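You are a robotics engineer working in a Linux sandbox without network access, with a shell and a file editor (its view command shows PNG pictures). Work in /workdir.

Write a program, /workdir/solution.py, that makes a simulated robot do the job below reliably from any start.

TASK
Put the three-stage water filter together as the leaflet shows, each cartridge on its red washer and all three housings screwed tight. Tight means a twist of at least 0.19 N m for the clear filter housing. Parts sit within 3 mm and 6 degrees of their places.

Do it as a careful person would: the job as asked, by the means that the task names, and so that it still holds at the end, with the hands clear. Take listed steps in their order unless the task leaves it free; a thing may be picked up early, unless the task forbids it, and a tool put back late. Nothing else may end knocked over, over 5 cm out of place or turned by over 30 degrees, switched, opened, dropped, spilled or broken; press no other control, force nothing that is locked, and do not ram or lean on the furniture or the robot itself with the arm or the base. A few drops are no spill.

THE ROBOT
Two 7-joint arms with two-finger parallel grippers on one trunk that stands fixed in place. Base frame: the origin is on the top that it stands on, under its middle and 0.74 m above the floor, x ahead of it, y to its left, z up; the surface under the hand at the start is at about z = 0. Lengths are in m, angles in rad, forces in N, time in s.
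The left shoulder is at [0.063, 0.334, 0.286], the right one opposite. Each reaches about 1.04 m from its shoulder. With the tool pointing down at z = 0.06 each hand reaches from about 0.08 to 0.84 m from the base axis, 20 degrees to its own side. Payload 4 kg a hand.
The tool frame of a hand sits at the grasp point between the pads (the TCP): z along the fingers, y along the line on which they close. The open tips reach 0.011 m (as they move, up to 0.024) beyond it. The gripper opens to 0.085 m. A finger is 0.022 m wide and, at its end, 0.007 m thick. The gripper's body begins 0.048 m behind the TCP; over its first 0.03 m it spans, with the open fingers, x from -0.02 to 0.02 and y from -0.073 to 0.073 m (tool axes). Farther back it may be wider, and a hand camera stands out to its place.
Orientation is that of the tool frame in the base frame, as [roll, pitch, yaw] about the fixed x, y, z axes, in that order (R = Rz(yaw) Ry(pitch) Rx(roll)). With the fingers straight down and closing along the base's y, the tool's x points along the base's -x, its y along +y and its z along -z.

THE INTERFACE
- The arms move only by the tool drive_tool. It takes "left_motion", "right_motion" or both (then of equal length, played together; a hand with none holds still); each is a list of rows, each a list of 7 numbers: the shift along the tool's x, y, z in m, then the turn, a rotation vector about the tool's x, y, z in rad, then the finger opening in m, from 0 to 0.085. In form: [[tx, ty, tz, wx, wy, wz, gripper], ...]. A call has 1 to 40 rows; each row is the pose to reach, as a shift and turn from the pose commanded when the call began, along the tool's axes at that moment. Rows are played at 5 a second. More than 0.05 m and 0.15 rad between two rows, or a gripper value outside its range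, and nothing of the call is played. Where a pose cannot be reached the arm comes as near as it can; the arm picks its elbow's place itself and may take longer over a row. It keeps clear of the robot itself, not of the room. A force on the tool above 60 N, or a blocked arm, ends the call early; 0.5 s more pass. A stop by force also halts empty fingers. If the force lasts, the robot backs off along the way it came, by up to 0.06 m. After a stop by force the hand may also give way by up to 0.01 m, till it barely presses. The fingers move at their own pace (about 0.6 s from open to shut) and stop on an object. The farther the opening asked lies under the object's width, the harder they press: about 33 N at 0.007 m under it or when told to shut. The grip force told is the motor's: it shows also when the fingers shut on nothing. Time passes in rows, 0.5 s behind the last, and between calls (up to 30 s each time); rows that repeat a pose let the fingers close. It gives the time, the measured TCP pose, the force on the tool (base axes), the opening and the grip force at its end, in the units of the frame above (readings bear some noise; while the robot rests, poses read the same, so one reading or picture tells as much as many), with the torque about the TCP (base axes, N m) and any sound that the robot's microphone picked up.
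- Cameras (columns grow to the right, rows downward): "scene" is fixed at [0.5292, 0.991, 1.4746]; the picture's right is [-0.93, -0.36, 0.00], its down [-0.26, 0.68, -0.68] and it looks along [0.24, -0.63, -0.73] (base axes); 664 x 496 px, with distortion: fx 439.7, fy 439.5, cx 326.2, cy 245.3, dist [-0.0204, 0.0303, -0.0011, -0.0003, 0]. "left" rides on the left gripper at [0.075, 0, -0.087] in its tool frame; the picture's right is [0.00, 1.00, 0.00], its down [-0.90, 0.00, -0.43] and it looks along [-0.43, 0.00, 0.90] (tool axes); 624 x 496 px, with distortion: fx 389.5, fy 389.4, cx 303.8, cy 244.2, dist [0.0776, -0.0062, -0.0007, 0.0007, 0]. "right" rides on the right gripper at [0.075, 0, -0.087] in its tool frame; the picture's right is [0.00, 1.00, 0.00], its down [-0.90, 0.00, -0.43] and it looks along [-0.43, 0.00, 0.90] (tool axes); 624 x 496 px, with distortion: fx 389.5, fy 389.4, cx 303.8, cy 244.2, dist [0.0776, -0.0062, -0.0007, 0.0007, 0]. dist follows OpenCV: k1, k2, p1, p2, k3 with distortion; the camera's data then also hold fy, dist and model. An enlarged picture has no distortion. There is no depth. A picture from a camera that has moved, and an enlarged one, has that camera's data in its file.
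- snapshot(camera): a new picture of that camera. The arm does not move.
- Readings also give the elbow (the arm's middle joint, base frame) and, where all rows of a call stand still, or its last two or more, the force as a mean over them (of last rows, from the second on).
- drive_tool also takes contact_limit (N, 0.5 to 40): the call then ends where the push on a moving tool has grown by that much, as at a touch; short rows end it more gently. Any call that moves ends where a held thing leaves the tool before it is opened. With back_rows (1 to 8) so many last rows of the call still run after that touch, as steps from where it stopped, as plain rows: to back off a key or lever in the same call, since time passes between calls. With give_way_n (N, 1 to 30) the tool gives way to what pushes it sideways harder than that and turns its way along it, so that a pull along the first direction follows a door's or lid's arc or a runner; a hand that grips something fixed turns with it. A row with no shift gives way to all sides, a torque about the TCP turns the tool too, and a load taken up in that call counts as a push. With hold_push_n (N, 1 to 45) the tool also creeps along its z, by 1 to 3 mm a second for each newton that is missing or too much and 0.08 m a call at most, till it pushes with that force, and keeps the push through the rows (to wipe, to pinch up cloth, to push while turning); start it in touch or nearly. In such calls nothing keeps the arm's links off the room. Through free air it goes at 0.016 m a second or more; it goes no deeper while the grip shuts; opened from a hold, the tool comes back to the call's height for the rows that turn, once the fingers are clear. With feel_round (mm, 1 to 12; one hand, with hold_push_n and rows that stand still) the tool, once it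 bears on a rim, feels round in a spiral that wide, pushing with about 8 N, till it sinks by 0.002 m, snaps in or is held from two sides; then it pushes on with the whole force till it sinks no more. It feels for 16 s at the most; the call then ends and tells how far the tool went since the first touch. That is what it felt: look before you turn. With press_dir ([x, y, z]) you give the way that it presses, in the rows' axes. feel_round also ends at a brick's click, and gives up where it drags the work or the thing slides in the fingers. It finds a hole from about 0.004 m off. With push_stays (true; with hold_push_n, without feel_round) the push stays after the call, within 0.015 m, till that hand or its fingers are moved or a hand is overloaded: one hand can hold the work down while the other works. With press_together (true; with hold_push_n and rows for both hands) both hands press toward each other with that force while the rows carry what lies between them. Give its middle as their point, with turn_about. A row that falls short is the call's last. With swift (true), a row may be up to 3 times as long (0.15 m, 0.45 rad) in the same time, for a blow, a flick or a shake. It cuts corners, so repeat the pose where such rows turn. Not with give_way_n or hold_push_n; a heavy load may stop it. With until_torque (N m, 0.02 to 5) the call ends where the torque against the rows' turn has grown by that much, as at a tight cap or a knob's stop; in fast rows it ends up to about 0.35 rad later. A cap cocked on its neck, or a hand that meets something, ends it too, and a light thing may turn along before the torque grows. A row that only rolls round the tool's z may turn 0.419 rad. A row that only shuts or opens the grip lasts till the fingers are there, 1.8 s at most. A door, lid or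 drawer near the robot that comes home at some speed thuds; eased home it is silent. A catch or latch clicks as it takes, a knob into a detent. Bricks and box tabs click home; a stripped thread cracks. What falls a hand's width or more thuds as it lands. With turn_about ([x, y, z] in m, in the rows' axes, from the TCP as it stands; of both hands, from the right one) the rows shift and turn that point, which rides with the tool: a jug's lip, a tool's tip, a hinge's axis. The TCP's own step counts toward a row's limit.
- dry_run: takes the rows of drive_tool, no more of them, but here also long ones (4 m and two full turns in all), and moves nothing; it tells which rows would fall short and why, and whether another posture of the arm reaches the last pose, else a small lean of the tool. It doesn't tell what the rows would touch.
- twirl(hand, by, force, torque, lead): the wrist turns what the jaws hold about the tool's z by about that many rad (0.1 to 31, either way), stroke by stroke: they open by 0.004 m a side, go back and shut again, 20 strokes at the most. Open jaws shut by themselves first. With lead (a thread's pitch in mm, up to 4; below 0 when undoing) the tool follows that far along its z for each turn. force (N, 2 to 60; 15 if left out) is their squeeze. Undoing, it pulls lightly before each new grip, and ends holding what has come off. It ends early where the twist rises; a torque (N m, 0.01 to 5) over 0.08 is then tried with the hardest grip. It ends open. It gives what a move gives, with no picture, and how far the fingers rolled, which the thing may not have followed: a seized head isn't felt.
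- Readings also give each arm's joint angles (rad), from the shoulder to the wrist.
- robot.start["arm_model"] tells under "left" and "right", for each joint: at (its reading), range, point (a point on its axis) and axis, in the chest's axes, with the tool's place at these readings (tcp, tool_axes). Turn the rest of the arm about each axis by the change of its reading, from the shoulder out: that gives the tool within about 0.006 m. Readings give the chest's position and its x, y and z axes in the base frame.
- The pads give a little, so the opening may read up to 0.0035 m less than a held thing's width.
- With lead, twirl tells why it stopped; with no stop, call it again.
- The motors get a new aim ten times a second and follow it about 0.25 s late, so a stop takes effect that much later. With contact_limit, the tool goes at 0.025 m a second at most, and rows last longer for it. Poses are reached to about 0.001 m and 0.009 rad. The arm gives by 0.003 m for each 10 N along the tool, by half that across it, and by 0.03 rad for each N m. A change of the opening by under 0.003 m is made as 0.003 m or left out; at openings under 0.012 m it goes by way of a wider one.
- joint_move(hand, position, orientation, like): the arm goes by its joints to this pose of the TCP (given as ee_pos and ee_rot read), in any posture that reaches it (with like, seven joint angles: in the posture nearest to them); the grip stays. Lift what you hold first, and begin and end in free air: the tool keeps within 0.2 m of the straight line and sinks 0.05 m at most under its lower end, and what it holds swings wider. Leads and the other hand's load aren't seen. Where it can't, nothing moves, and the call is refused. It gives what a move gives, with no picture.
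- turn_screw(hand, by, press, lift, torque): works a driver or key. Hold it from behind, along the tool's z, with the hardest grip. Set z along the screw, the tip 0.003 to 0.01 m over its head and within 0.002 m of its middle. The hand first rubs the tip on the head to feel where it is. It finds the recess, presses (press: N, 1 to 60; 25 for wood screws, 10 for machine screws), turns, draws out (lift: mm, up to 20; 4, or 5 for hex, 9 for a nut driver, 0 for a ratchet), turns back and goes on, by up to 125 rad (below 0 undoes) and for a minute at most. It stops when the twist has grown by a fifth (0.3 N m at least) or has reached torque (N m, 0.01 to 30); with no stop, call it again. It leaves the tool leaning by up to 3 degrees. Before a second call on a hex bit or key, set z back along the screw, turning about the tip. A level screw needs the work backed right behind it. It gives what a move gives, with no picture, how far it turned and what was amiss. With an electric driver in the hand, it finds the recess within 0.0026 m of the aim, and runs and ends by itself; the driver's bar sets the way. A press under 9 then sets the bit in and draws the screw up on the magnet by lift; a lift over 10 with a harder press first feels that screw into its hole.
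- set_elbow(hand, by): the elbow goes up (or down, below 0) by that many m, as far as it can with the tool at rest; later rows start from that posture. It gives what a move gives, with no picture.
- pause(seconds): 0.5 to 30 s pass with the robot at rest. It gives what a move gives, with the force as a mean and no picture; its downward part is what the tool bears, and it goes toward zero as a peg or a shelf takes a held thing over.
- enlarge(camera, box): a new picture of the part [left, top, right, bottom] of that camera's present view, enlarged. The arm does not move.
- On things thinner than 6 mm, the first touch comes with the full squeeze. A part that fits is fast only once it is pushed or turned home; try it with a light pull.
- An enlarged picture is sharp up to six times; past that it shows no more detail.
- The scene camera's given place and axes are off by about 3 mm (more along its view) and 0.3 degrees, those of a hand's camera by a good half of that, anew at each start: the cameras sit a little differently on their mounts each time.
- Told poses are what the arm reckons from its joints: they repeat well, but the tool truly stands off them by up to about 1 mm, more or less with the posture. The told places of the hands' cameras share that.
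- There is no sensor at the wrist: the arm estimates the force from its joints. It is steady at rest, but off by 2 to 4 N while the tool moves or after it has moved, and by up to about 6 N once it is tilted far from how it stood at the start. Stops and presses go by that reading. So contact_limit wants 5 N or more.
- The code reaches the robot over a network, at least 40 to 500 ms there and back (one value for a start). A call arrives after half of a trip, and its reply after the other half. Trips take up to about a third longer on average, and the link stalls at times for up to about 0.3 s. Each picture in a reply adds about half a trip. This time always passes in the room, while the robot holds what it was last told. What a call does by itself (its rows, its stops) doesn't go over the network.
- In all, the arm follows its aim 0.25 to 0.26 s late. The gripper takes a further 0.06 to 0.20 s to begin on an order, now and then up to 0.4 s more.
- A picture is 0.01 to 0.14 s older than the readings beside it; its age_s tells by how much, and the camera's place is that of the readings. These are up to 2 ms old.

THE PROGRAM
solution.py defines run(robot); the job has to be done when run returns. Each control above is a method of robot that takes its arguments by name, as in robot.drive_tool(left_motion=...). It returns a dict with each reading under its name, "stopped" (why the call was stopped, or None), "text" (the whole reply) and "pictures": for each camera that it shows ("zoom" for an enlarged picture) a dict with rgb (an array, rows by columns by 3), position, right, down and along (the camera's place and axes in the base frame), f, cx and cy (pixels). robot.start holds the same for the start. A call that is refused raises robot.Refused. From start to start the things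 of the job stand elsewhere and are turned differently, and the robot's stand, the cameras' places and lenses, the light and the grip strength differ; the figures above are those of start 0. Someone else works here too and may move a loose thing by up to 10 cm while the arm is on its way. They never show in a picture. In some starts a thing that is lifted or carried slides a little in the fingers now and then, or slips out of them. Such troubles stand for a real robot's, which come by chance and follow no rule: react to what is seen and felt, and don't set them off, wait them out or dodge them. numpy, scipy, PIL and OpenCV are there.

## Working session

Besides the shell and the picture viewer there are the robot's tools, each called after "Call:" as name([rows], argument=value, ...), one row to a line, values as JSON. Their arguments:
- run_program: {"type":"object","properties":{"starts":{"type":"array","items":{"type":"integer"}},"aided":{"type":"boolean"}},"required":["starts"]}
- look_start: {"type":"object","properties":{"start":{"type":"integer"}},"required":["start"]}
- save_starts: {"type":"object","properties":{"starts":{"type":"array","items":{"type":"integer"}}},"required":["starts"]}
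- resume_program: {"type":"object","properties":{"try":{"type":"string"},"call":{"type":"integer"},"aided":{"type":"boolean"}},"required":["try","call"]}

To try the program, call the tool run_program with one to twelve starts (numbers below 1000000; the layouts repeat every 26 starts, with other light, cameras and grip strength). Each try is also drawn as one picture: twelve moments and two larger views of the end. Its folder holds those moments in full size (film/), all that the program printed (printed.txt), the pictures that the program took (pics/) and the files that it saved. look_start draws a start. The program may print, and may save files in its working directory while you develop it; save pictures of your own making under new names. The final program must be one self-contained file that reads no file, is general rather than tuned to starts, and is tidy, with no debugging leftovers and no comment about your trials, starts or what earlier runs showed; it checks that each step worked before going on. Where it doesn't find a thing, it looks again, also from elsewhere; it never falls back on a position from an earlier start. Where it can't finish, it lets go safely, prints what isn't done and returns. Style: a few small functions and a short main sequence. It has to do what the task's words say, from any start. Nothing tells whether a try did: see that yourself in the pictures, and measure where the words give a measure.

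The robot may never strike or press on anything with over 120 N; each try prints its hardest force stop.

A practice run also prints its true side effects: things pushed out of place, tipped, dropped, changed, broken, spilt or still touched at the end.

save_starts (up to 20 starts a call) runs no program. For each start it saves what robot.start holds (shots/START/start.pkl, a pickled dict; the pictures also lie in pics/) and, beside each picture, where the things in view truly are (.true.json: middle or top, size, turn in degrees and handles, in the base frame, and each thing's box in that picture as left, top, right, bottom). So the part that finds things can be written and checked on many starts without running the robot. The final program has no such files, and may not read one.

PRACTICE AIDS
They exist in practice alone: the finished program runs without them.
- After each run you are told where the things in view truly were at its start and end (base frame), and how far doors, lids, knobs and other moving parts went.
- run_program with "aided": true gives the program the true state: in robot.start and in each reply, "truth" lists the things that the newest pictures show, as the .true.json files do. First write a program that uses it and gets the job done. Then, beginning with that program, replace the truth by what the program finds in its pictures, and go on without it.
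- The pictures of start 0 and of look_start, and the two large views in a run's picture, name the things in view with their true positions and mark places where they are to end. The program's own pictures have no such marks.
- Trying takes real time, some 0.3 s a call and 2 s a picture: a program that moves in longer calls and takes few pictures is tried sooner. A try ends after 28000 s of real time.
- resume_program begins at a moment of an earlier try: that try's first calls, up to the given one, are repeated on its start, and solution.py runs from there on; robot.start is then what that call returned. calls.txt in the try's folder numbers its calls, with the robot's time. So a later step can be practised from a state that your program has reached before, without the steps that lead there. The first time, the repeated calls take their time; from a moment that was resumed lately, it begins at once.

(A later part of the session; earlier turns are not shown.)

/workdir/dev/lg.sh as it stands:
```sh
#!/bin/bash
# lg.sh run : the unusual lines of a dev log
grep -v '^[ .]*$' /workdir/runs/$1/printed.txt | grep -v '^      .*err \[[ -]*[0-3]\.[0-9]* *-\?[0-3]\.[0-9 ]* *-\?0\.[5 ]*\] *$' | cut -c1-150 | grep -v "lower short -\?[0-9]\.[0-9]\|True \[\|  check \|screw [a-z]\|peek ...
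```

Call:
run_program(starts=[2,7,9,13,18,21], aided=true)

```text
start 2: the program ran to its end; ended at 819 s after 377 calls; force stops 1, the hardest at 63 N; side effects: rack crank was changed; picture: runs/027_start2/film.png
truly, at the start (base frame, m): water filter base middle [0.241, -0.188, 0.106], turned 71.0 degrees; red sealing washer middle [0.164, 0.117, 0.016], turned -93.0 degrees; red sealing washer middle [0.161, 0.047, 0.016], turned -93.0 degrees; white sediment cartridge middle [0.257, 0.113, 0.054], turned -93.0 degrees; orange resin cartridge middle [0.26, 0.183, 0.054], turned -93.0 degrees; clear filter housing middle [0.201, -0.453, 0.065], turned -100.0 degrees; clear filter housing middle [0.279, -0.53, 0.065], turned -100.0 degrees; clear filter housing middle [0.179, -0.575, 0.065], turned -100.0 degrees; water filter leaflet middle [0.483, -0.156, 0.133], turned -96.0 degrees; housing tray middle [0.234, -0.522, 0.007], turned -100.0 degrees; rack crank middle [0.3, 0.39, 0.492], turned to 0.0 degrees (shut 0.0, open 1080.0); cartridge tray middle [0.212, 0.115, 0.01], turned -93.0 degrees
truly, at the end (base frame, m): water filter base middle [0.241, -0.188, 0.106], turned 71.0 degrees; red sealing washer middle [0.26, -0.131, 0.055], turned -94.0 degrees; red sealing washer middle [0.233, -0.212, 0.055], turned 177.0 degrees; red sealing washer middle [0.205, -0.292, 0.055], turned 119.0 degrees; white sediment cartridge middle [0.334, 0.166, 0.029], turned -56.0 degrees; black carbon cartridge middle [0.254, 0.039, 0.054], turned -94.0 degrees; orange resin cartridge middle [0.262, 0.178, 0.054], turned -94.0 degrees; clear filter housing middle [0.201, -0.453, 0.065], turned -100.0 degrees; clear filter housing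 middle [0.279, -0.53, 0.065], turned -100.0 degrees; clear filter housing middle [0.179, -0.575, 0.065], turned -100.0 degrees; rack crank middle [0.319, 0.39, 0.49], turned to 16.8 degrees (shut 0.0, open 1080.0); cartridge tray middle [0.212, 0.111, 0.01], turned -94.0 degrees; housing tray middle [0.234, -0.522, 0.007], turned -100.0 degrees; water filter leaflet middle [0.483, -0.156, 0.133], turned -96.0 degrees
truly, parts that move: rack crank turns from 0 (shut) to 1080 (open) degrees: 0 at the start, 0 to 16.8 on the way, 16.8 at the end
ge 0.36 moved [-3.3 -1.7  0.1] err [0.7 0.5 0.6] tilt 101 vs 102.5
702   lower short 7.9 [-1.   1.8  1.5]
Trying again: the left hand was stopped (stopped in row 1 (left hand): the force on the tool passed its limit at 63 N (the readings are from after the stop); the commanded pose is now the measured one).
775 bench 12 [ 240.9 -188.2   71. ] 
      black cartridge [254.4  39.5   4. ] 0.94 err [0.4 0.5 0. ] 
      orange cartridge [261.7 178.    4. ] 0.94 err [-0.3 -0.   0. ] 
      housing [ 177.9 -574.5    4. ] 0.80 err [-1.1  0.5  0. ] 
      housing [ 277.6 -529.6    4. ] 0.74 err [-1.4  0.4  0. ] 
      housing [ 200.2 -452.1    4. ] 0.70 err [-0.8  0.9  0. ] 
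      white cartridge [290.4 144.6  38.7] 0.72 err [ 0.2  0.5 -0.3] tilt 102 vs 101.6
775 == white cartridge left lying to [257.2 112.5   4. ] tilt 60 cost 0.9 7.4
795   see white cartridge 0.46 False [-0.2 -0.3 -0.3] tilt 102 vs 101.6
796   see white cartridge 0.47 False [ 0.  -0.3 -0.3] tilt 102 vs 101.6
801   lower short -0.4 [1.3 1.4 1.1]
809    peek white cartridge 0.06 moved [ 2.   1.  11.5] err [ 2.9  0.7 11.1] tilt 102 vs 96.6
814   lower short 5.2 [ 2.2  2.5 -0.9]
816 TROUBLE in ('peek', 'white cartridge', None) the left arm does not get on (no free way)
Giving up: the left arm does not get on (no free way). Not done: fitting the white cartridge of stage 1, fitting the black cartridge of stage 2, fitting the orange cartridge of stage 3, fitting the housing of stage 3, fitting the housing of stage 2, fitting the housing of stage 1, tightening stage 1, tightening stage 2, tightening stage 3.
819 LOW {}
.                                                                                                                                                                                                                                                                                                                                                                                                                                                                                                                                                                                                                                                                                                                                                                                                                                                                                                                                    .

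start 7: the program ran to its end; ended at 1404 s after 687 calls; force stops 0; side effects: none; picture: runs/027_start7/film.png
truly, at the start (base frame, m): water filter base middle [0.202, 0.197, 0.106], turned -87.0 degrees; red sealing washer middle [0.191, 0.573, 0.016], turned -96.0 degrees; red sealing washer middle [0.184, 0.504, 0.016], turned -96.0 degrees; red sealing washer middle [0.177, 0.434, 0.016], turned -96.0 degrees; white sediment cartridge middle [0.276, 0.494, 0.054], turned -96.0 degrees; black carbon cartridge middle [0.269, 0.425, 0.054], turned -96.0 degrees; orange resin cartridge middle [0.283, 0.564, 0.054], turned -96.0 degrees; clear filter housing middle [0.17, -0.053, 0.065], turned -97.0 degrees; clear filter housing middle [0.252, -0.125, 0.065], turned -97.0 degrees; clear filter housing middle [0.155, -0.176, 0.065], turned -97.0 degrees; water filter leaflet middle [0.524, 0.213, 0.133], turned -94.0 degrees; housing tray middle [0.207, -0.12, 0.007], turned -97.0 degrees; cartridge tray middle [0.231, 0.499, 0.01], turned -96.0 degrees
truly, at the end (base frame, m): water filter base middle [0.202, 0.197, 0.106], turned -87.0 degrees; red sealing washer middle [0.205, 0.138, 0.055], turned -97.0 degrees; red sealing washer middle [0.201, 0.222, 0.055], turned 144.0 degrees; white sediment cartridge middle [0.197, 0.308, 0.107], turned -155.0 degrees; black carbon cartridge middle [0.201, 0.222, 0.107], turned -156.0 degrees; orange resin cartridge middle [0.206, 0.138, 0.107], turned 71.0 degrees; clear filter housing middle [0.205, 0.137, 0.101], turned -98.0 degrees; clear filter housing middle [0.201, 0.222, 0.101], turned 127.0 degrees; clear filter housing middle [0.196, 0.307, 0.101], turned -30.0 degrees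; cartridge tray middle [0.23, 0.497, 0.01], turned -95.0 degrees; water filter leaflet middle [0.524, 0.213, 0.133], turned -94.0 degrees
0. ]
1171   lower short -0.0 [ 1.3  2.6 -2.7]
1184    peek housing 0.71 moved [-0.4  0.7  1.8] err [-1.7  1.5 -2.2]
1184    peek white cartridge 0.67 moved [-0.   0.6  0. ] err [-0.2  0.5  0. ]
1193   lower short 3.1 [-0.6  4.3  1.5]
1196    check housing 0.67 moved [-0.6  0.2  0. ] err [0.1 0.7 0. ]
1196   strokes right 120 tilt 0
1206 HALVED
1208 SWING refused: it found no way there; nothing moved right [1.25, 0.792, -0.066, 0.963, -0.264, 1.183, -1.33] [1.307, 0.846, -0.035, 0.843, -0.212, 1.28, -1.106] [-1.674, 0.208, -0.81, 1.389, 0.154, 1.609, 0.88] 0.07
1208 HALVED
1208 SWING refused: it found no way there; nothing moved right [1.201, 0.74, -0.07, 1.079, -0.339, 1.094, -1.539] [1.307, 0.846, -0.035, 0.843, -0.212, 1.28, -1.106] [-1.674, 0.208, -0.81, 1.389, 0.154, 1.609, 0.88] 0.07
1208 SWING refused: it found no way there; nothing moved right [1.131, 0.635, -0.038, 1.302, -0.511, 0.932, -1.955] [1.307, 0.846, -0.035, 0.843, -0.212, 1.28, -1.106] [-1.674, 0.208, -0.81, 1.389, 0.154, 1.609, 0.88] 0.07
1208 TROUBLE in ('screw', 0) the right arm does not get on (refused: it found no way there; nothing moved)
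Trying again: the right arm does not get on (refused: it found no way there; nothing moved).
1301 bench 16 [202.5 197.3 -86.9]
1301   strokes right 150 tilt 0
1318    screw housing 0.69 moved [-0.6  0.4  0. ] err [0.  0.6 0. ]
1318    screw white cartridge 0.84 moved [0.8 0.7 0. ] err [-0.2  0.2  0. ]
1322   lower short 0.4 [ 1.2  1.3 -0.1]
1399   screwed 18.89 /9 /10 /3 /11 /0 /13 /11 /28 o-17 o-3 o4 o3 38 48 44 42 47 64 114
The filter is assembled.
1404 LOW {}
.                                                                                                                                                                                                                                                                                                                                                                                                                                                                                                                                                                                                                                                                                                                                                                                                                                                                                                                                    .

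start 9: the program ran to its end; ended at 1465 s after 726 calls; force stops 0; side effects: none; picture: runs/027_start9/film.png
truly, at the start (base frame, m): water filter base middle [0.241, -0.194, 0.106], turned -105.0 degrees; red sealing washer middle [0.175, 0.187, 0.016], turned -90.0 degrees; red sealing washer middle [0.176, 0.117, 0.016], turned -90.0 degrees; red sealing washer middle [0.176, 0.047, 0.016], turned -90.0 degrees; white sediment cartridge middle [0.269, 0.118, 0.054], turned -90.0 degrees; orange resin cartridge middle [0.268, 0.188, 0.054], turned -90.0 degrees; clear filter housing middle [0.156, -0.447, 0.065], turned -93.0 degrees; clear filter housing middle [0.243, -0.513, 0.065], turned -93.0 degrees; clear filter housing middle [0.15, -0.571, 0.065], turned -93.0 degrees; water filter leaflet middle [0.512, -0.307, 0.133], turned -94.0 degrees; cartridge tray middle [0.224, 0.118, 0.01], turned -90.0 degrees; housing tray middle [0.198, -0.511, 0.007], turned -93.0 degrees; rack crank middle [0.3, 0.39, 0.492], turned to 0.0 degrees (shut 0.0, open 1080.0)
truly, at the end (base frame, m): water filter base middle [0.242, -0.194, 0.106], turned -105.0 degrees; red sealing washer middle [0.227, -0.252, 0.055], turned 118.0 degrees; red sealing washer middle [0.249, -0.169, 0.055], turned 135.0 degrees; red sealing washer middle [0.271, -0.088, 0.055], turned -121.0 degrees; white sediment cartridge middle [0.27, -0.087, 0.107], turned -165.0 degrees; black carbon cartridge middle [0.249, -0.17, 0.107], turned -109.0 degrees; orange resin cartridge middle [0.226, -0.253, 0.107], turned -18.0 degrees; clear filter housing middle [0.226, -0.252, 0.101], turned -18.0 degrees; clear filter housing middle [0.248, -0.17, 0.101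], turned -17.0 degrees; clear filter housing middle [0.27, -0.088, 0.101], turned 121.0 degrees; rack crank middle [0.3, 0.39, 0.492], turned to 0.0 degrees (shut 0.0, open 1080.0); cartridge tray middle [0.222, 0.12, 0.01], turned -89.0 degrees; water filter leaflet middle [0.512, -0.307, 0.133], turned -94.0 degrees
truly, parts that move: rack crank turns from 0 (shut) to 1080 (open) degrees: 0 at the start, 0 to 0 on the way, 0 at the end
ousing 0.50 False [-3.9  3.1 -7.2] tilt 96 vs 103.6
1223   lower short 13.0 [1.  2.3 3.8]
1223 TROUBLE in ('check', 'housing', 0) the fingers do not get round the housing
Trying again: the fingers do not get round the housing.
1294 bench 12 [ 242.8 -194.4 -105.2] 
      housing [  82.1 -568.6   40.9] 0.63 err [-0.4  0.1 -3.4] tilt 96 vs 96.9
1294 == housing right lying to [ 149.2 -569.9    4. ] tilt 45 cost 1.4 0.4
1310   see housing 0.58 False [-3.6  0.2 -3.4] tilt 96 vs 96.9
1311   see housing 0.54 False [-2.8  0.6 -6.8] tilt 96 vs 103.5
1317   lower short 4.5 [0.  3.  3.4]
1331    peek housing 0.18 moved [20.1 -5.4 -2.5] err [ 8.2 -2.6 -5. ] tilt 7 vs 6.0
1340   lower short 9.8 [0.3 2.6 2.6]
1342 == housing right  to [271.5 -88.2  49. ] tilt 10 cost 0.6 0.4
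1351   see housing 0.39 True [-1.6  0.9  0. ]
1352   see housing 0.55 True [-1.6  0.8  0. ]
1356   lower short 0.2 [ 0.7 -1.1  1.2]
1365    peek housing 0.47 moved [-0.   0.   4.1] err [ 0.1 -0.4 -0.2]
1365    peek white cartridge 0.61 moved [-0.8 -0.1  0. ] err [ 0.7 -1.3  0. ]
1374   lower short 5.4 [ 0.4 -1.2  0.2]
1376    check housing 0.51 moved [0.3 0.8 0. ] err [1.  0.5 0. ]
1376   strokes right 150 tilt 0
1387    screw housing 0.59 moved [-0.9 -0.4  0. ] err [0.1 0.1 0. ]
1387    screw white cartridge 0.77 moved [0.3 1.  0. ] err [0.4 0.1 0. ]
1391   lower short -0.0 [ 0.9 -0.2  0.6]
1462   screwed 18.9 /-4 /-5 /-3 /-12 /-11 /-13 /-9 /9 o-15 o-11 o-18 o-19 21 16 7 25 24 34 170
The filter is assembled.
1465 LOW {('right', "('check', 'housing', 0)", 2): (1, 1319, [-0.53, 1.04, 0.04, 1.82, 0.47, 1.24, 0.19])}
.                                                                                                                                                                                                                                                                                                                                                                                                                                                                                                                                                                                                                                                                                                                                                                                                                                                                                                                                    .

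start 13: the program ran to its end; ended at 1600 s after 694 calls; force stops 0; side effects: filter housing2 on the floor; picture: runs/027_start13/film.png
truly, at the start (base frame, m): water filter base middle [0.204, -0.183, 0.106], turned -87.0 degrees; red sealing washer middle [0.132, 0.185, 0.016], turned -90.0 degrees; red sealing washer middle [0.132, 0.115, 0.016], turned -90.0 degrees; red sealing washer middle [0.132, 0.045, 0.016], turned -90.0 degrees; white sediment cartridge middle [0.225, 0.115, 0.054], turned -90.0 degrees; black carbon cartridge middle [0.225, 0.045, 0.054], turned -90.0 degrees; orange resin cartridge middle [0.225, 0.185, 0.054], turned -90.0 degrees; clear filter housing middle [0.252, -0.503, 0.065], turned -86.0 degrees; water filter leaflet middle [0.514, -0.088, 0.133], turned -81.0 degrees; housing tray middle [0.207, -0.506, 0.007], turned -86.0 degrees
truly, at the end (base frame, m): water filter base middle [0.204, -0.182, 0.106], turned -86.0 degrees; red sealing washer middle [0.208, -0.242, 0.055], turned 81.0 degrees; red sealing washer middle [0.198, -0.072, 0.055], turned -105.0 degrees; white sediment cartridge middle [0.197, -0.073, 0.107], turned -94.0 degrees; black carbon cartridge middle [0.202, -0.157, 0.107], turned -127.0 degrees; orange resin cartridge middle [0.208, -0.243, 0.107], turned 35.0 degrees; clear filter housing middle [0.208, -0.242, 0.101], turned 34.0 degrees; clear filter housing middle [0.202, -0.157, 0.101], turned 4.0 degrees; clear filter housing middle [-0.209, -1.616, -0.712], turned -91.0 degrees; water filter leaflet middle [0.514, -0.088, 0.133], turned -81.0 degrees; housing tray middle [0.208, -0.506, 0.007], turned -86.0 degrees
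e held thing left the tool; the commanded pose is now the
1094   DROP 0.09 [5.8 5.2 0. ]
1096 TROUBLE in ('check', 'housing', 0) dropped on purpose
Trying again: dropped on purpose.
1097   SOUND heard: thud, thud
1180 bench 12 [ 203.6 -182.8  -86.5] 
      housing [ 55.6 -22.2   4. ] 0.32 err [-146.4  134.8  -36. ]
1180 TROUBLE in ('check', 'housing', 0) neither arm can take the housing to its socket
Trying again: neither arm can take the housing to its socket.
1282 bench 12 [ 203.5 -182.   -86.5] 
      housing [27.8  7.8  3.5] 0.45 err [-162.7  156.7  -38.1] tilt 0 vs 13.3
1282 TROUBLE in ('check', 'housing', 0) neither arm can take the housing to its socket
Trying again: neither arm can take the housing to its socket.
1378 bench 12 [ 203.3 -182.5  -86.6] 
      housing [28.3  7.3  3.4] 0.42 err [-162.2  155.9  -38.3] tilt 0 vs 13.5
1378 TROUBLE in ('check', 'housing', 0) neither arm can take the housing to its socket
Trying again: neither arm can take the housing to its socket.
1476 bench 12 [ 203.3 -182.4  -86.7] 
      housing [29.1  9.2  3.3] 0.41 err [-161.5  157.7  -38.4] tilt 0 vs 13.4
1476 TROUBLE in ('check', 'housing', 0) neither arm can take the housing to its socket
Trying again: neither arm can take the housing to its socket.
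1572 bench 12 [ 203.7 -182.2  -86.6] 
      housing [32.   9.8  5.1] 0.43 err [-159.9  156.8  -36.6] tilt 0 vs 13.5
1572 TROUBLE in ('check', 'housing', 0) neither arm can take the housing to its socket
Giving up: neither arm can take the housing to its socket. Not done: fitting the housing of stage 1, tightening stage 1.
1600 LOW {}
.                                                                                                                                                                                                                                                                                                                                                                                                                                                                                                                                                                                                                                                                                                                                                                                                                                                                                                                                    .

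start 18: the program ran to its end; ended at 1061 s after 440 calls; force stops 0; side effects: none; picture: runs/027_start18/film.png
truly, at the start (base frame, m): water filter base middle [0.212, 0.192, 0.106], turned -91.0 degrees; red sealing washer middle [0.18, 0.585, 0.016], turned -97.0 degrees; red sealing washer middle [0.171, 0.516, 0.016], turned -97.0 degrees; red sealing washer middle [0.162, 0.447, 0.016], turned -97.0 degrees; white sediment cartridge middle [0.263, 0.504, 0.054], turned -97.0 degrees; black carbon cartridge middle [0.254, 0.435, 0.054], turned -97.0 degrees; orange resin cartridge middle [0.272, 0.573, 0.054], turned -97.0 degrees; clear filter housing middle [0.147, -0.051, 0.065], turned -91.0 degrees; clear filter housing middle [0.235, -0.115, 0.065], turned -91.0 degrees; clear filter housing middle [0.144, -0.175, 0.065], turned -91.0 degrees; water filter leaflet middle [0.498, 0.18, 0.133], turned -78.0 degrees; rack crank middle [0.3, 0.79, 0.492], turned to 0.0 degrees (shut 0.0, open 1080.0); cartridge tray middle [0.219, 0.51, 0.01], turned -97.0 degrees; housing tray middle [0.19, -0.114, 0.007], turned -91.0 degrees
truly, at the end (base frame, m): water filter base middle [0.212, 0.193, 0.106], turned -91.0 degrees; red sealing washer middle [0.212, 0.133, 0.055], turned -100.0 degrees; red sealing washer middle [0.213, 0.217, 0.055], turned 144.0 degrees; red sealing washer middle [0.214, 0.303, 0.055], turned 174.0 degrees; white sediment cartridge middle [0.464, 0.501, 0.05], turned 48.0 degrees; black carbon cartridge middle [0.254, 0.435, 0.054], turned -97.0 degrees; orange resin cartridge middle [0.272, 0.573, 0.054], turned -98.0 degrees; clear filter housing middle [0.147, -0.051, 0.065], turned -91.0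 degrees; clear filter housing middle [0.235, -0.115, 0.065], turned -91.0 degrees; clear filter housing middle [0.144, -0.175, 0.065], turned -91.0 degrees; rack crank middle [0.3, 0.79, 0.492], turned to 0.0 degrees (shut 0.0, open 1080.0); housing tray middle [0.19, -0.114, 0.007], turned -91.0 degrees; cartridge tray middle [0.219, 0.51, 0.01], turned -97.0 degrees; water filter leaflet middle [0.498, 0.18, 0.133], turned -78.0 degrees
truly, parts that move: rack crank turns from 0 (shut) to 1080 (open) degrees: 0 at the start, 0 to 0 on the way, 0 at the end
0. ] 
      housing [147.  -50.4   4. ] 0.83 err [-0.   0.6  0. ] 
      housing [ 144.4 -174.5    4. ] 0.82 err [0.4 0.5 0. ] 
      white cartridge [461.2 501.6   4. ] 0.87 err [-1.8 -0.4  4. ]
995 == white cartridge left  to [213.5 303.3  57. ] tilt 30 cost 0.2 0.7
1005   see white cartridge 0.80 True [ 0.8 -1.5  4. ]
1007   see white cartridge 0.78 True [ 0.7 -1.6  4. ]
1011   lower short -0.4 [-0.7 -2.7 -0.4]
1021    peek white cartridge 0.61 moved [-13.6  -3.7   6.9] err [-8.2 -1.7  6.4] tilt 0 vs 8.0
1021    peek washer 0.71 moved [ 0.1 -0.1  0. ] err [-0.4  0.2 -0.5]
1025   lower short 25.6 [-0.1 -1.8  1.1]
1025    put white cartridge 0.69 moved [-1.  -0.3  3.9] err [-9.1 -2.1  5.5] tilt 8 vs 0.6
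1043   FEEL [-0.1  0.3 -1.3] False
1043 TROUBLE in ('put', 'white cartridge') the white cartridge does not go into its place
1050    peek white cartridge 0.64 moved [-5.2  9.1 -1.2] err [ 0.  -0.9  0.7] tilt 4 vs 3.6
1055   lower short 2.5 [-1.6 -1.9  5. ]
Giving up: the white cartridge does not go into its place. Not done: fitting the white cartridge of stage 1, fitting the black cartridge of stage 2, fitting the orange cartridge of stage 3, fitting the housing of stage 3, fitting the housing of stage 2, fitting the housing of stage 1, tightening stage 1, tightening stage 2, tightening stage 3.
1060 LOW {('left', "('peek', 'white cartridge', None)", 4): (-2, 567, [-1.4, 1.16, -0.29, 1.94, -1.22, 1.55, 2.29]), ('left', 'start', 4): (-28, 585, [-1.88, 1.33, -1.43, 1.87, -0.35, 0.84, 1.82]), ('left', 'survey', 4): (-28, 609, [-1.88, 1.34, -1.43, 1.87, -0.35, 0.84, 1.82])}
.                                                                                                                                                                                                                                                                                                                                                                                                                                                                                                                                                                                                                                                                                                                                                                                                                                                                                                                                    .

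start 21: the program ran to its end; ended at 1192 s after 632 calls; force stops 0; side effects: none; picture: runs/027_start21/film.png
truly, at the start (base frame, m): water filter base middle [0.23, 0.218, 0.106], turned -102.0 degrees; red sealing washer middle [0.16, 0.591, 0.016], turned -91.0 degrees; red sealing washer middle [0.159, 0.521, 0.016], turned -91.0 degrees; red sealing washer middle [0.158, 0.451, 0.016], turned -91.0 degrees; white sediment cartridge middle [0.252, 0.519, 0.054], turned -91.0 degrees; black carbon cartridge middle [0.251, 0.449, 0.054], turned -91.0 degrees; orange resin cartridge middle [0.253, 0.589, 0.054], turned -91.0 degrees; clear filter housing middle [0.135, -0.033, 0.065], turned -90.0 degrees; clear filter housing middle [0.225, -0.095, 0.065], turned -90.0 degrees; clear filter housing middle [0.135, -0.157, 0.065], turned -90.0 degrees; water filter leaflet middle [0.471, 0.274, 0.133], turned -102.0 degrees; rack crank middle [0.3, 0.79, 0.492], turned to 0.0 degrees (shut 0.0, open 1080.0); housing tray middle [0.18, -0.095, 0.007], turned -90.0 degrees; cartridge tray middle [0.207, 0.52, 0.01], turned -91.0 degrees
truly, at the end (base frame, m): water filter base middle [0.23, 0.218, 0.106], turned -102.0 degrees; red sealing washer middle [0.217, 0.158, 0.055], turned 150.0 degrees; red sealing washer middle [0.235, 0.242, 0.055], turned 150.0 degrees; red sealing washer middle [0.253, 0.325, 0.055], turned 164.0 degrees; white sediment cartridge middle [0.253, 0.325, 0.107], turned -180.0 degrees; black carbon cartridge middle [0.235, 0.241, 0.107], turned -150.0 degrees; orange resin cartridge middle [0.217, 0.159, 0.107], turned 119.0 degrees; clear filter housing middle [0.217, 0.159, 0.101], turned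 15.0 degrees; clear filter housing middle [0.253, 0.325, 0.101], turned 38.0 degrees; clear filter housing middle [0.235, 0.242, 0.101], turned -17.0 degrees; water filter leaflet middle [0.471, 0.274, 0.133], turned -102.0 degrees; cartridge tray middle [0.207, 0.52, 0.01], turned -91.0 degrees
truly, parts that move: rack crank turns from 0 (shut) to 1080 (open) degrees: 0 at the start, 0 to 0 on the way, 0 at the end
0 cost 0.8 1.0
963   see housing 0.70 False [ 0.5 -1.  -1.2] tilt 84 vs 84.7
964   see housing 0.63 False [ 0.3 -1.7 -1.2] tilt 84 vs 84.7
969   lower short 0.3 [1.9 1.1 3.1]
987    peek housing 0.62 moved [-1.4 -0.4  2.3] err [ 1.4  0.5 -0.5]
996   lower short 5.6 [0.2 1.3 1. ]
999 == housing right  to [252.8 324.5  49. ] tilt 20 cost 0.2 0.4
1017   see housing 0.52 False [-0.6 -8.7 -2.9] tilt 0 vs 11.8
1017 == housing left  to [252.8 324.5  49. ] tilt 30 cost 0.4 0.5
1031   see housing 0.82 True [0.4 1.  0. ]
1031 == housing right  to [252.8 324.5  49. ] tilt 20 cost 0.3 0.4
1047   see housing 0.53 False [-0.4 -8.9 -2.8] tilt 0 vs 11.9
1047 == housing left  to [252.8 324.5  49. ] tilt 30 cost 0.3 0.5
1058 SWING OFF right [23.4 -0.  22.5  0.1  0.2  0.3 -0.8]
1073   see housing 0.92 True [-0.3  0.9  0. ]
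1073 == housing left  to [252.8 324.5  49. ] tilt 30 cost 0.1 0.4
1089   see housing 0.88 True [-1.2  1.   0. ]
1090   see housing 0.84 True [-0.4  0.9  0. ]
1094   lower short 0.3 [-0.2  0.4  4.2]
1102    peek housing 0.65 moved [0.  0.  5.4] err [0.4 1.  1.6]
1102    peek white cartridge 0.72 moved [0.1 0.5 0. ] err [-0.1  0.1 -0. ]
1111   lower short 6.4 [ 0.4 -1.7  3.1]
1113    check housing 0.56 moved [-0.7 -0.2  0. ] err [-0.9 -0.1 -0. ]
1113   strokes left 150 tilt 0
1117    screw housing 0.72 moved [0.4 0.4 0. ] err [-0.5  0.2 -0. ]
1117    screw white cartridge 0.81 moved [ 0.9 -0.2  0. ] err [ 0.4 -0.  -0. ]
1120   lower short 0.4 [0.4 1.  3.2]
1190   screwed 18.85 /4 /-5 /6 /10 /-7 /-7 /0 /15 o0 o3 o-2 o3 22 25 21 36 29 46
The filter is assembled.
1192 LOW {}
.                                                                                                                                                                                                                                                                                                                                                                                                                                                                                                                                                                                                                                                                                                                                                                                                                                                                                                                                    .
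```

```bash
cd /workdir/dev; ./lg.sh 027_start2 | cut -c1-140 | head -40
```

```text
131   lower short 20.3 [-0.9  2.4 -0.5]
131    put washer 0.68 moved [ 0.   0.  -0.3] err [ 0.7  0.3 -1.6]
135   FEEL [ -0.8   0.6 -13.3] True
166   lower short 10.4 [-2.1  2.   0. ]
195   lower short 11.3 [1.4 3.2 0.9]
220   DROP 0.07 [ 0.7 -1.6  0. ]
      white cartridge [291.5 145.3  37.1] 0.85 err [ 0.2 -0.3 -1.1] tilt 101 vs 100.6
299 == white cartridge left lying to [257.2 112.5   4. ] tilt 45 cost 1.5 5.3
326   see white cartridge 0.38 False [-2.  -1.4 -1.1] tilt 101 vs 100.6
328   see white cartridge 0.48 False [ 0.6 -0.5 -0.3] tilt 101 vs 101.6
340    peek white cartridge -0.04 moved [-1.6 -0.8 -7.6] err [-0.4 -0.4 -8. ] tilt 100 vs 96.8
347 TROUBLE in ('peek', 'white cartridge', None) the left arm does not get on (no free way)
      white cartridge [291.9 145.   38.7] 0.76 err [ 0.5  0.3 -0.3] tilt 101 vs 101.6
418 == white cartridge left lying to [257.2 112.5   4. ] tilt 60 cost 0.8 7.3
439   see white cartridge 0.54 False [ 1.2  0.2 -0.3] tilt 101 vs 101.6
441   see white cartridge 0.59 False [ 0.7  0.2 -0.3] tilt 101 vs 101.6
452    peek white cartridge 0.02 moved [2.4 1.2 3.2] err [2.6 1.8 0.7] tilt 101 vs 99.5
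460 TROUBLE in ('peek', 'white cartridge', None) the left arm does not get on (no free way)
      white cartridge [292.1 145.6  38.7] 0.75 err [ 0.8 -0.4 -0.3] tilt 101 vs 101.6
532 == white cartridge left lying to [257.2 112.5   4. ] tilt 60 cost 0.8 7.5
552   see white cartridge 0.53 False [ 1.  -0.2 -0.3] tilt 101 vs 101.6
553   see white cartridge 0.56 False [ 1.3 -0.1 -0.3] tilt 101 vs 101.6
563    peek white cartridge 0.12 moved [10.3  5.2  0. ] err [11.1  6.1 -1.5] tilt 101 vs 98.5
571 TROUBLE in ('peek', 'white cartridge', None) the left arm does not get on (no free way)
      white cartridge [292.9 145.8  38.7] 0.72 err [ 0.6 -0.  -0.3] tilt 101 vs 101.6
642 == white cartridge left lying to [257.2 112.5   4. ] tilt 90 cost 0.9 3.8
664   see white cartridge 0.69 False [ 0.6 -0.2 -0.3] tilt 101 vs 101.6
665   see white cartridge 0.65 False [ 1.3 -0.2 -0.3] tilt 101 vs 101.6
683    peek white cartridge 0.58 moved [-2.8 -4.8  6.5] err [-2.5 -4.1  3.6]
686 STOPPED stopped in row 1 (left hand): the force on the tool passed its limit at 63 N (the readings
686 TROUBLE in ('put', 'white cartridge') the left hand was stopped (stopped in row 1 (left hand): the force on the tool passed its limit at
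697    peek white cartridge 0.36 moved [-3.3 -1.7  0.1] err [0.7 0.5 0.6] tilt 101 vs 102.5
      white cartridge [290.4 144.6  38.7] 0.72 err [ 0.2  0.5 -0.3] tilt 102 vs 101.6
775 == white cartridge left lying to [257.2 112.5   4. ] tilt 60 cost 0.9 7.4
795   see white cartridge 0.46 False [-0.2 -0.3 -0.3] tilt 102 vs 101.6
796   see white cartridge 0.47 False [ 0.  -0.3 -0.3] tilt 102 vs 101.6
809    peek white cartridge 0.06 moved [ 2.   1.  11.5] err [ 2.9  0.7 11.1] tilt 102 vs 96.6
816 TROUBLE in ('peek', 'white cartridge', None) the left arm does not get on (no free way)
Giving up: the left arm does not get on (no free way). Not done: fitting the white cartridge of stage 1, fitting the black cartridge of stag
```

```bash
cd /workdir/dev && ./lg.sh 027_start18 | cut -c1-140 | head -36; echo; ./lg.sh 027_start13 | cut -c1-140 | head -30
```

```text
138   lower short 21.1 [-1.6 -0.2 -1.7]
138    put washer 0.31 moved [0.  0.  0.4] err [-1.3  0.3 -0.1]
147   FEEL [-0.6  0.1 -9.1] True
180   lower short 11.8 [-1.2 -0.5  1.4]
228   lower short 20.3 [-2.3 -1.7 -1.4]
228    put washer 0.71 moved [ 0.   0.  -0.2] err [-1.2 -0.4 -0.3]
247   FEEL [ -0.6   0.8 -11.2] False
271   DROP 0.12 [4.9 0.5 0. ]
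      white cartridge [247.2 510.9  26. ] 0.78 err [-0.7 -0.1  3.3] tilt 78 vs 78.0
372 == white cartridge left lying to [462.7 502.3   0. ] tilt 90 cost 1.9 2.6
402   see white cartridge 0.65 False [-1.2  0.5  3.3] tilt 78 vs 78.0
404   see white cartridge 0.60 False [-1.2  0.1  3.3] tilt 78 vs 78.0
418    peek white cartridge 0.35 moved [ 0.6 -0.   1. ] err [-0.6  0.  -1.3] tilt 78 vs 79.3
426 TROUBLE in ('peek', 'white cartridge', None) the left arm does not get on (no free way)
      white cartridge [247.7 514.4  26. ] 0.73 err [-0.2  0.3  3.3] tilt 78 vs 78.0
522 == white cartridge left lying to [462.7 502.6   0. ] tilt 90 cost 1.8 5.6
535   see white cartridge 0.64 False [-1.3  0.5  3.3] tilt 78 vs 78.0
537   see white cartridge 0.60 False [-1.   0.3  3.3] tilt 78 vs 78.0
564 SWING OFF left [ 11.3 -14.4  19.5   0.3 -16.   11.5  23.8]
564 SWING OFF left [ 11.3 -14.4  19.5   0.3 -16.   11.5  23.8]
564 SWING OFF left [ 11.3 -14.4  19.5   0.3 -16.   11.5  23.8]
567 SWING OFF left [ 30.2 -32.1  54.    1.2 -48.3  45.9  44. ]
581 TROUBLE in ('pick', 'white cartridge') the left arm does not get on (no free way)
      white cartridge [460.2 502.7   4. ] 0.87 err [-1.8 -0.3  4. ]
705    peek white cartridge 0.62 moved [-13.   -3.4   7.4] err [-8.1 -2.5  6.6] tilt 0 vs 7.7
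709   lower short 26.0 [-0.7 -0.7  1.8]
709    put white cartridge 0.68 moved [-0.6 -0.2  3.5] err [-8.8 -2.3  5.5] tilt 8 vs 0.7
727   FEEL [ 0.8 -0.8 -1.2] False
727 TROUBLE in ('put', 'white cartridge') the white cartridge does not go into its place
734    peek white cartridge 0.63 moved [-4.8  8.3 -0.8] err [-0.1 -1.1  2. ] tilt 4 vs 4.0
      white cartridge [460.2 501.8   4. ] 0.86 err [-1.8 -1.2  4. ]
862    peek white cartridge 0.60 moved [-13.7  -3.7   6.8] err [-8.6 -2.4  5.6] tilt 0 vs 8.4
867   lower short 25.1 [-1.5 -1.1  0.8]
867    put white cartridge 0.67 moved [-0.7 -0.2  4.2] err [-9.3 -2.2  5.3] tilt 8 vs 0.4
885   FEEL [-1.4 -0.8 -1.1] False
885 TROUBLE in ('put', 'white cartridge') the white cartridge does not go into its place

206    peek washer 0.45 moved [0.  0.  4.2] err [-2.5 -1.9  3.2] tilt 3 vs 0.2
210   lower short 25.6 [-1.8  0.5  1.8]
210    put washer 0.53 moved [0.  0.  0.1] err [-2.  -1.2  4.1] tilt 2 vs 0.6
215   FEEL [  0.1  -1.1 -10.7] True
246   DROP 0.08 [20.9 -5.9  0. ]
356    peek white cartridge 0.69 moved [-0.8  3.   4.2] err [-0.8  1.  -0.7] tilt 0 vs 1.8
360   lower short 18.5 [-0.6 -0.2  2.5]
360    put white cartridge 0.69 moved [ 1.2 -4.2  5.2] err [ 0.2 -2.3  1.6] tilt 2 vs 2.2
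365   FEEL [ -0.5   0.7 -13.1] True
388 STOPPED stopped in row 4 (left hand): the held thing left the tool; the commanded pose is now the 
388 TROUBLE in ('peek', 'black cartridge', 1) the left hand was stopped (stopped in row 4 (left hand): the held thing left the tool; the com
573   DROP 0.09 [ 2.1 -1.5  0. ]
675 STOPPED stopped in row 4 (right hand): the held thing left the tool; the commanded pose is now the
675 TROUBLE in ('peek', 'housing', 2) the right hand was stopped (stopped in row 4 (right hand): the held thing left the tool; the commanded
789    peek housing 0.72 moved [-2.  -3.4 -0.3] err [-0.2 -0.8 -0.1] tilt 3 vs 2.8
798   lower short 14.1 [-0.2  1.7  1.3]
798    put housing 0.69 moved [-1.3 -2.2 -1.4] err [-0.7 -0.7 -0.4] tilt 3 vs 2.4
816   FEEL [-0.2 -0.8 -4.3] False
823 SWING OFF right [19.6 -0.6 19.9  0.7 -0.1 -0.1  0.6]
961    put housing 0.33 moved [ 0.  -0.4  3.7] err [-0.3  0.5  2.4]
979   FEEL [-1.1 -0.4  0.1] False
1094 STOPPED stopped in row 3 (right hand): the held thing left the tool; the commanded pose is now the
1094   DROP 0.09 [5.8 5.2 0. ]
      housing [ 55.6 -22.2   4. ] 0.32 err [-146.4  134.8  -36. ]
1180 TROUBLE in ('check', 'housing', 0) neither arm can take the housing to its socket
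      housing [27.8  7.8  3.5] 0.45 err [-162.7  156.7  -38.1] tilt 0 vs 13.3
1282 TROUBLE in ('check', 'housing', 0) neither arm can take the housing to its socket
      housing [28.3  7.3  3.4] 0.42 err [-162.2  155.9  -38.3] tilt 0 vs 13.5
1378 TROUBLE in ('check', 'housing', 0) neither arm can take the housing to its socket
      housing [29.1  9.2  3.3] 0.41 err [-161.5  157.7  -38.4] tilt 0 vs 13.4
```

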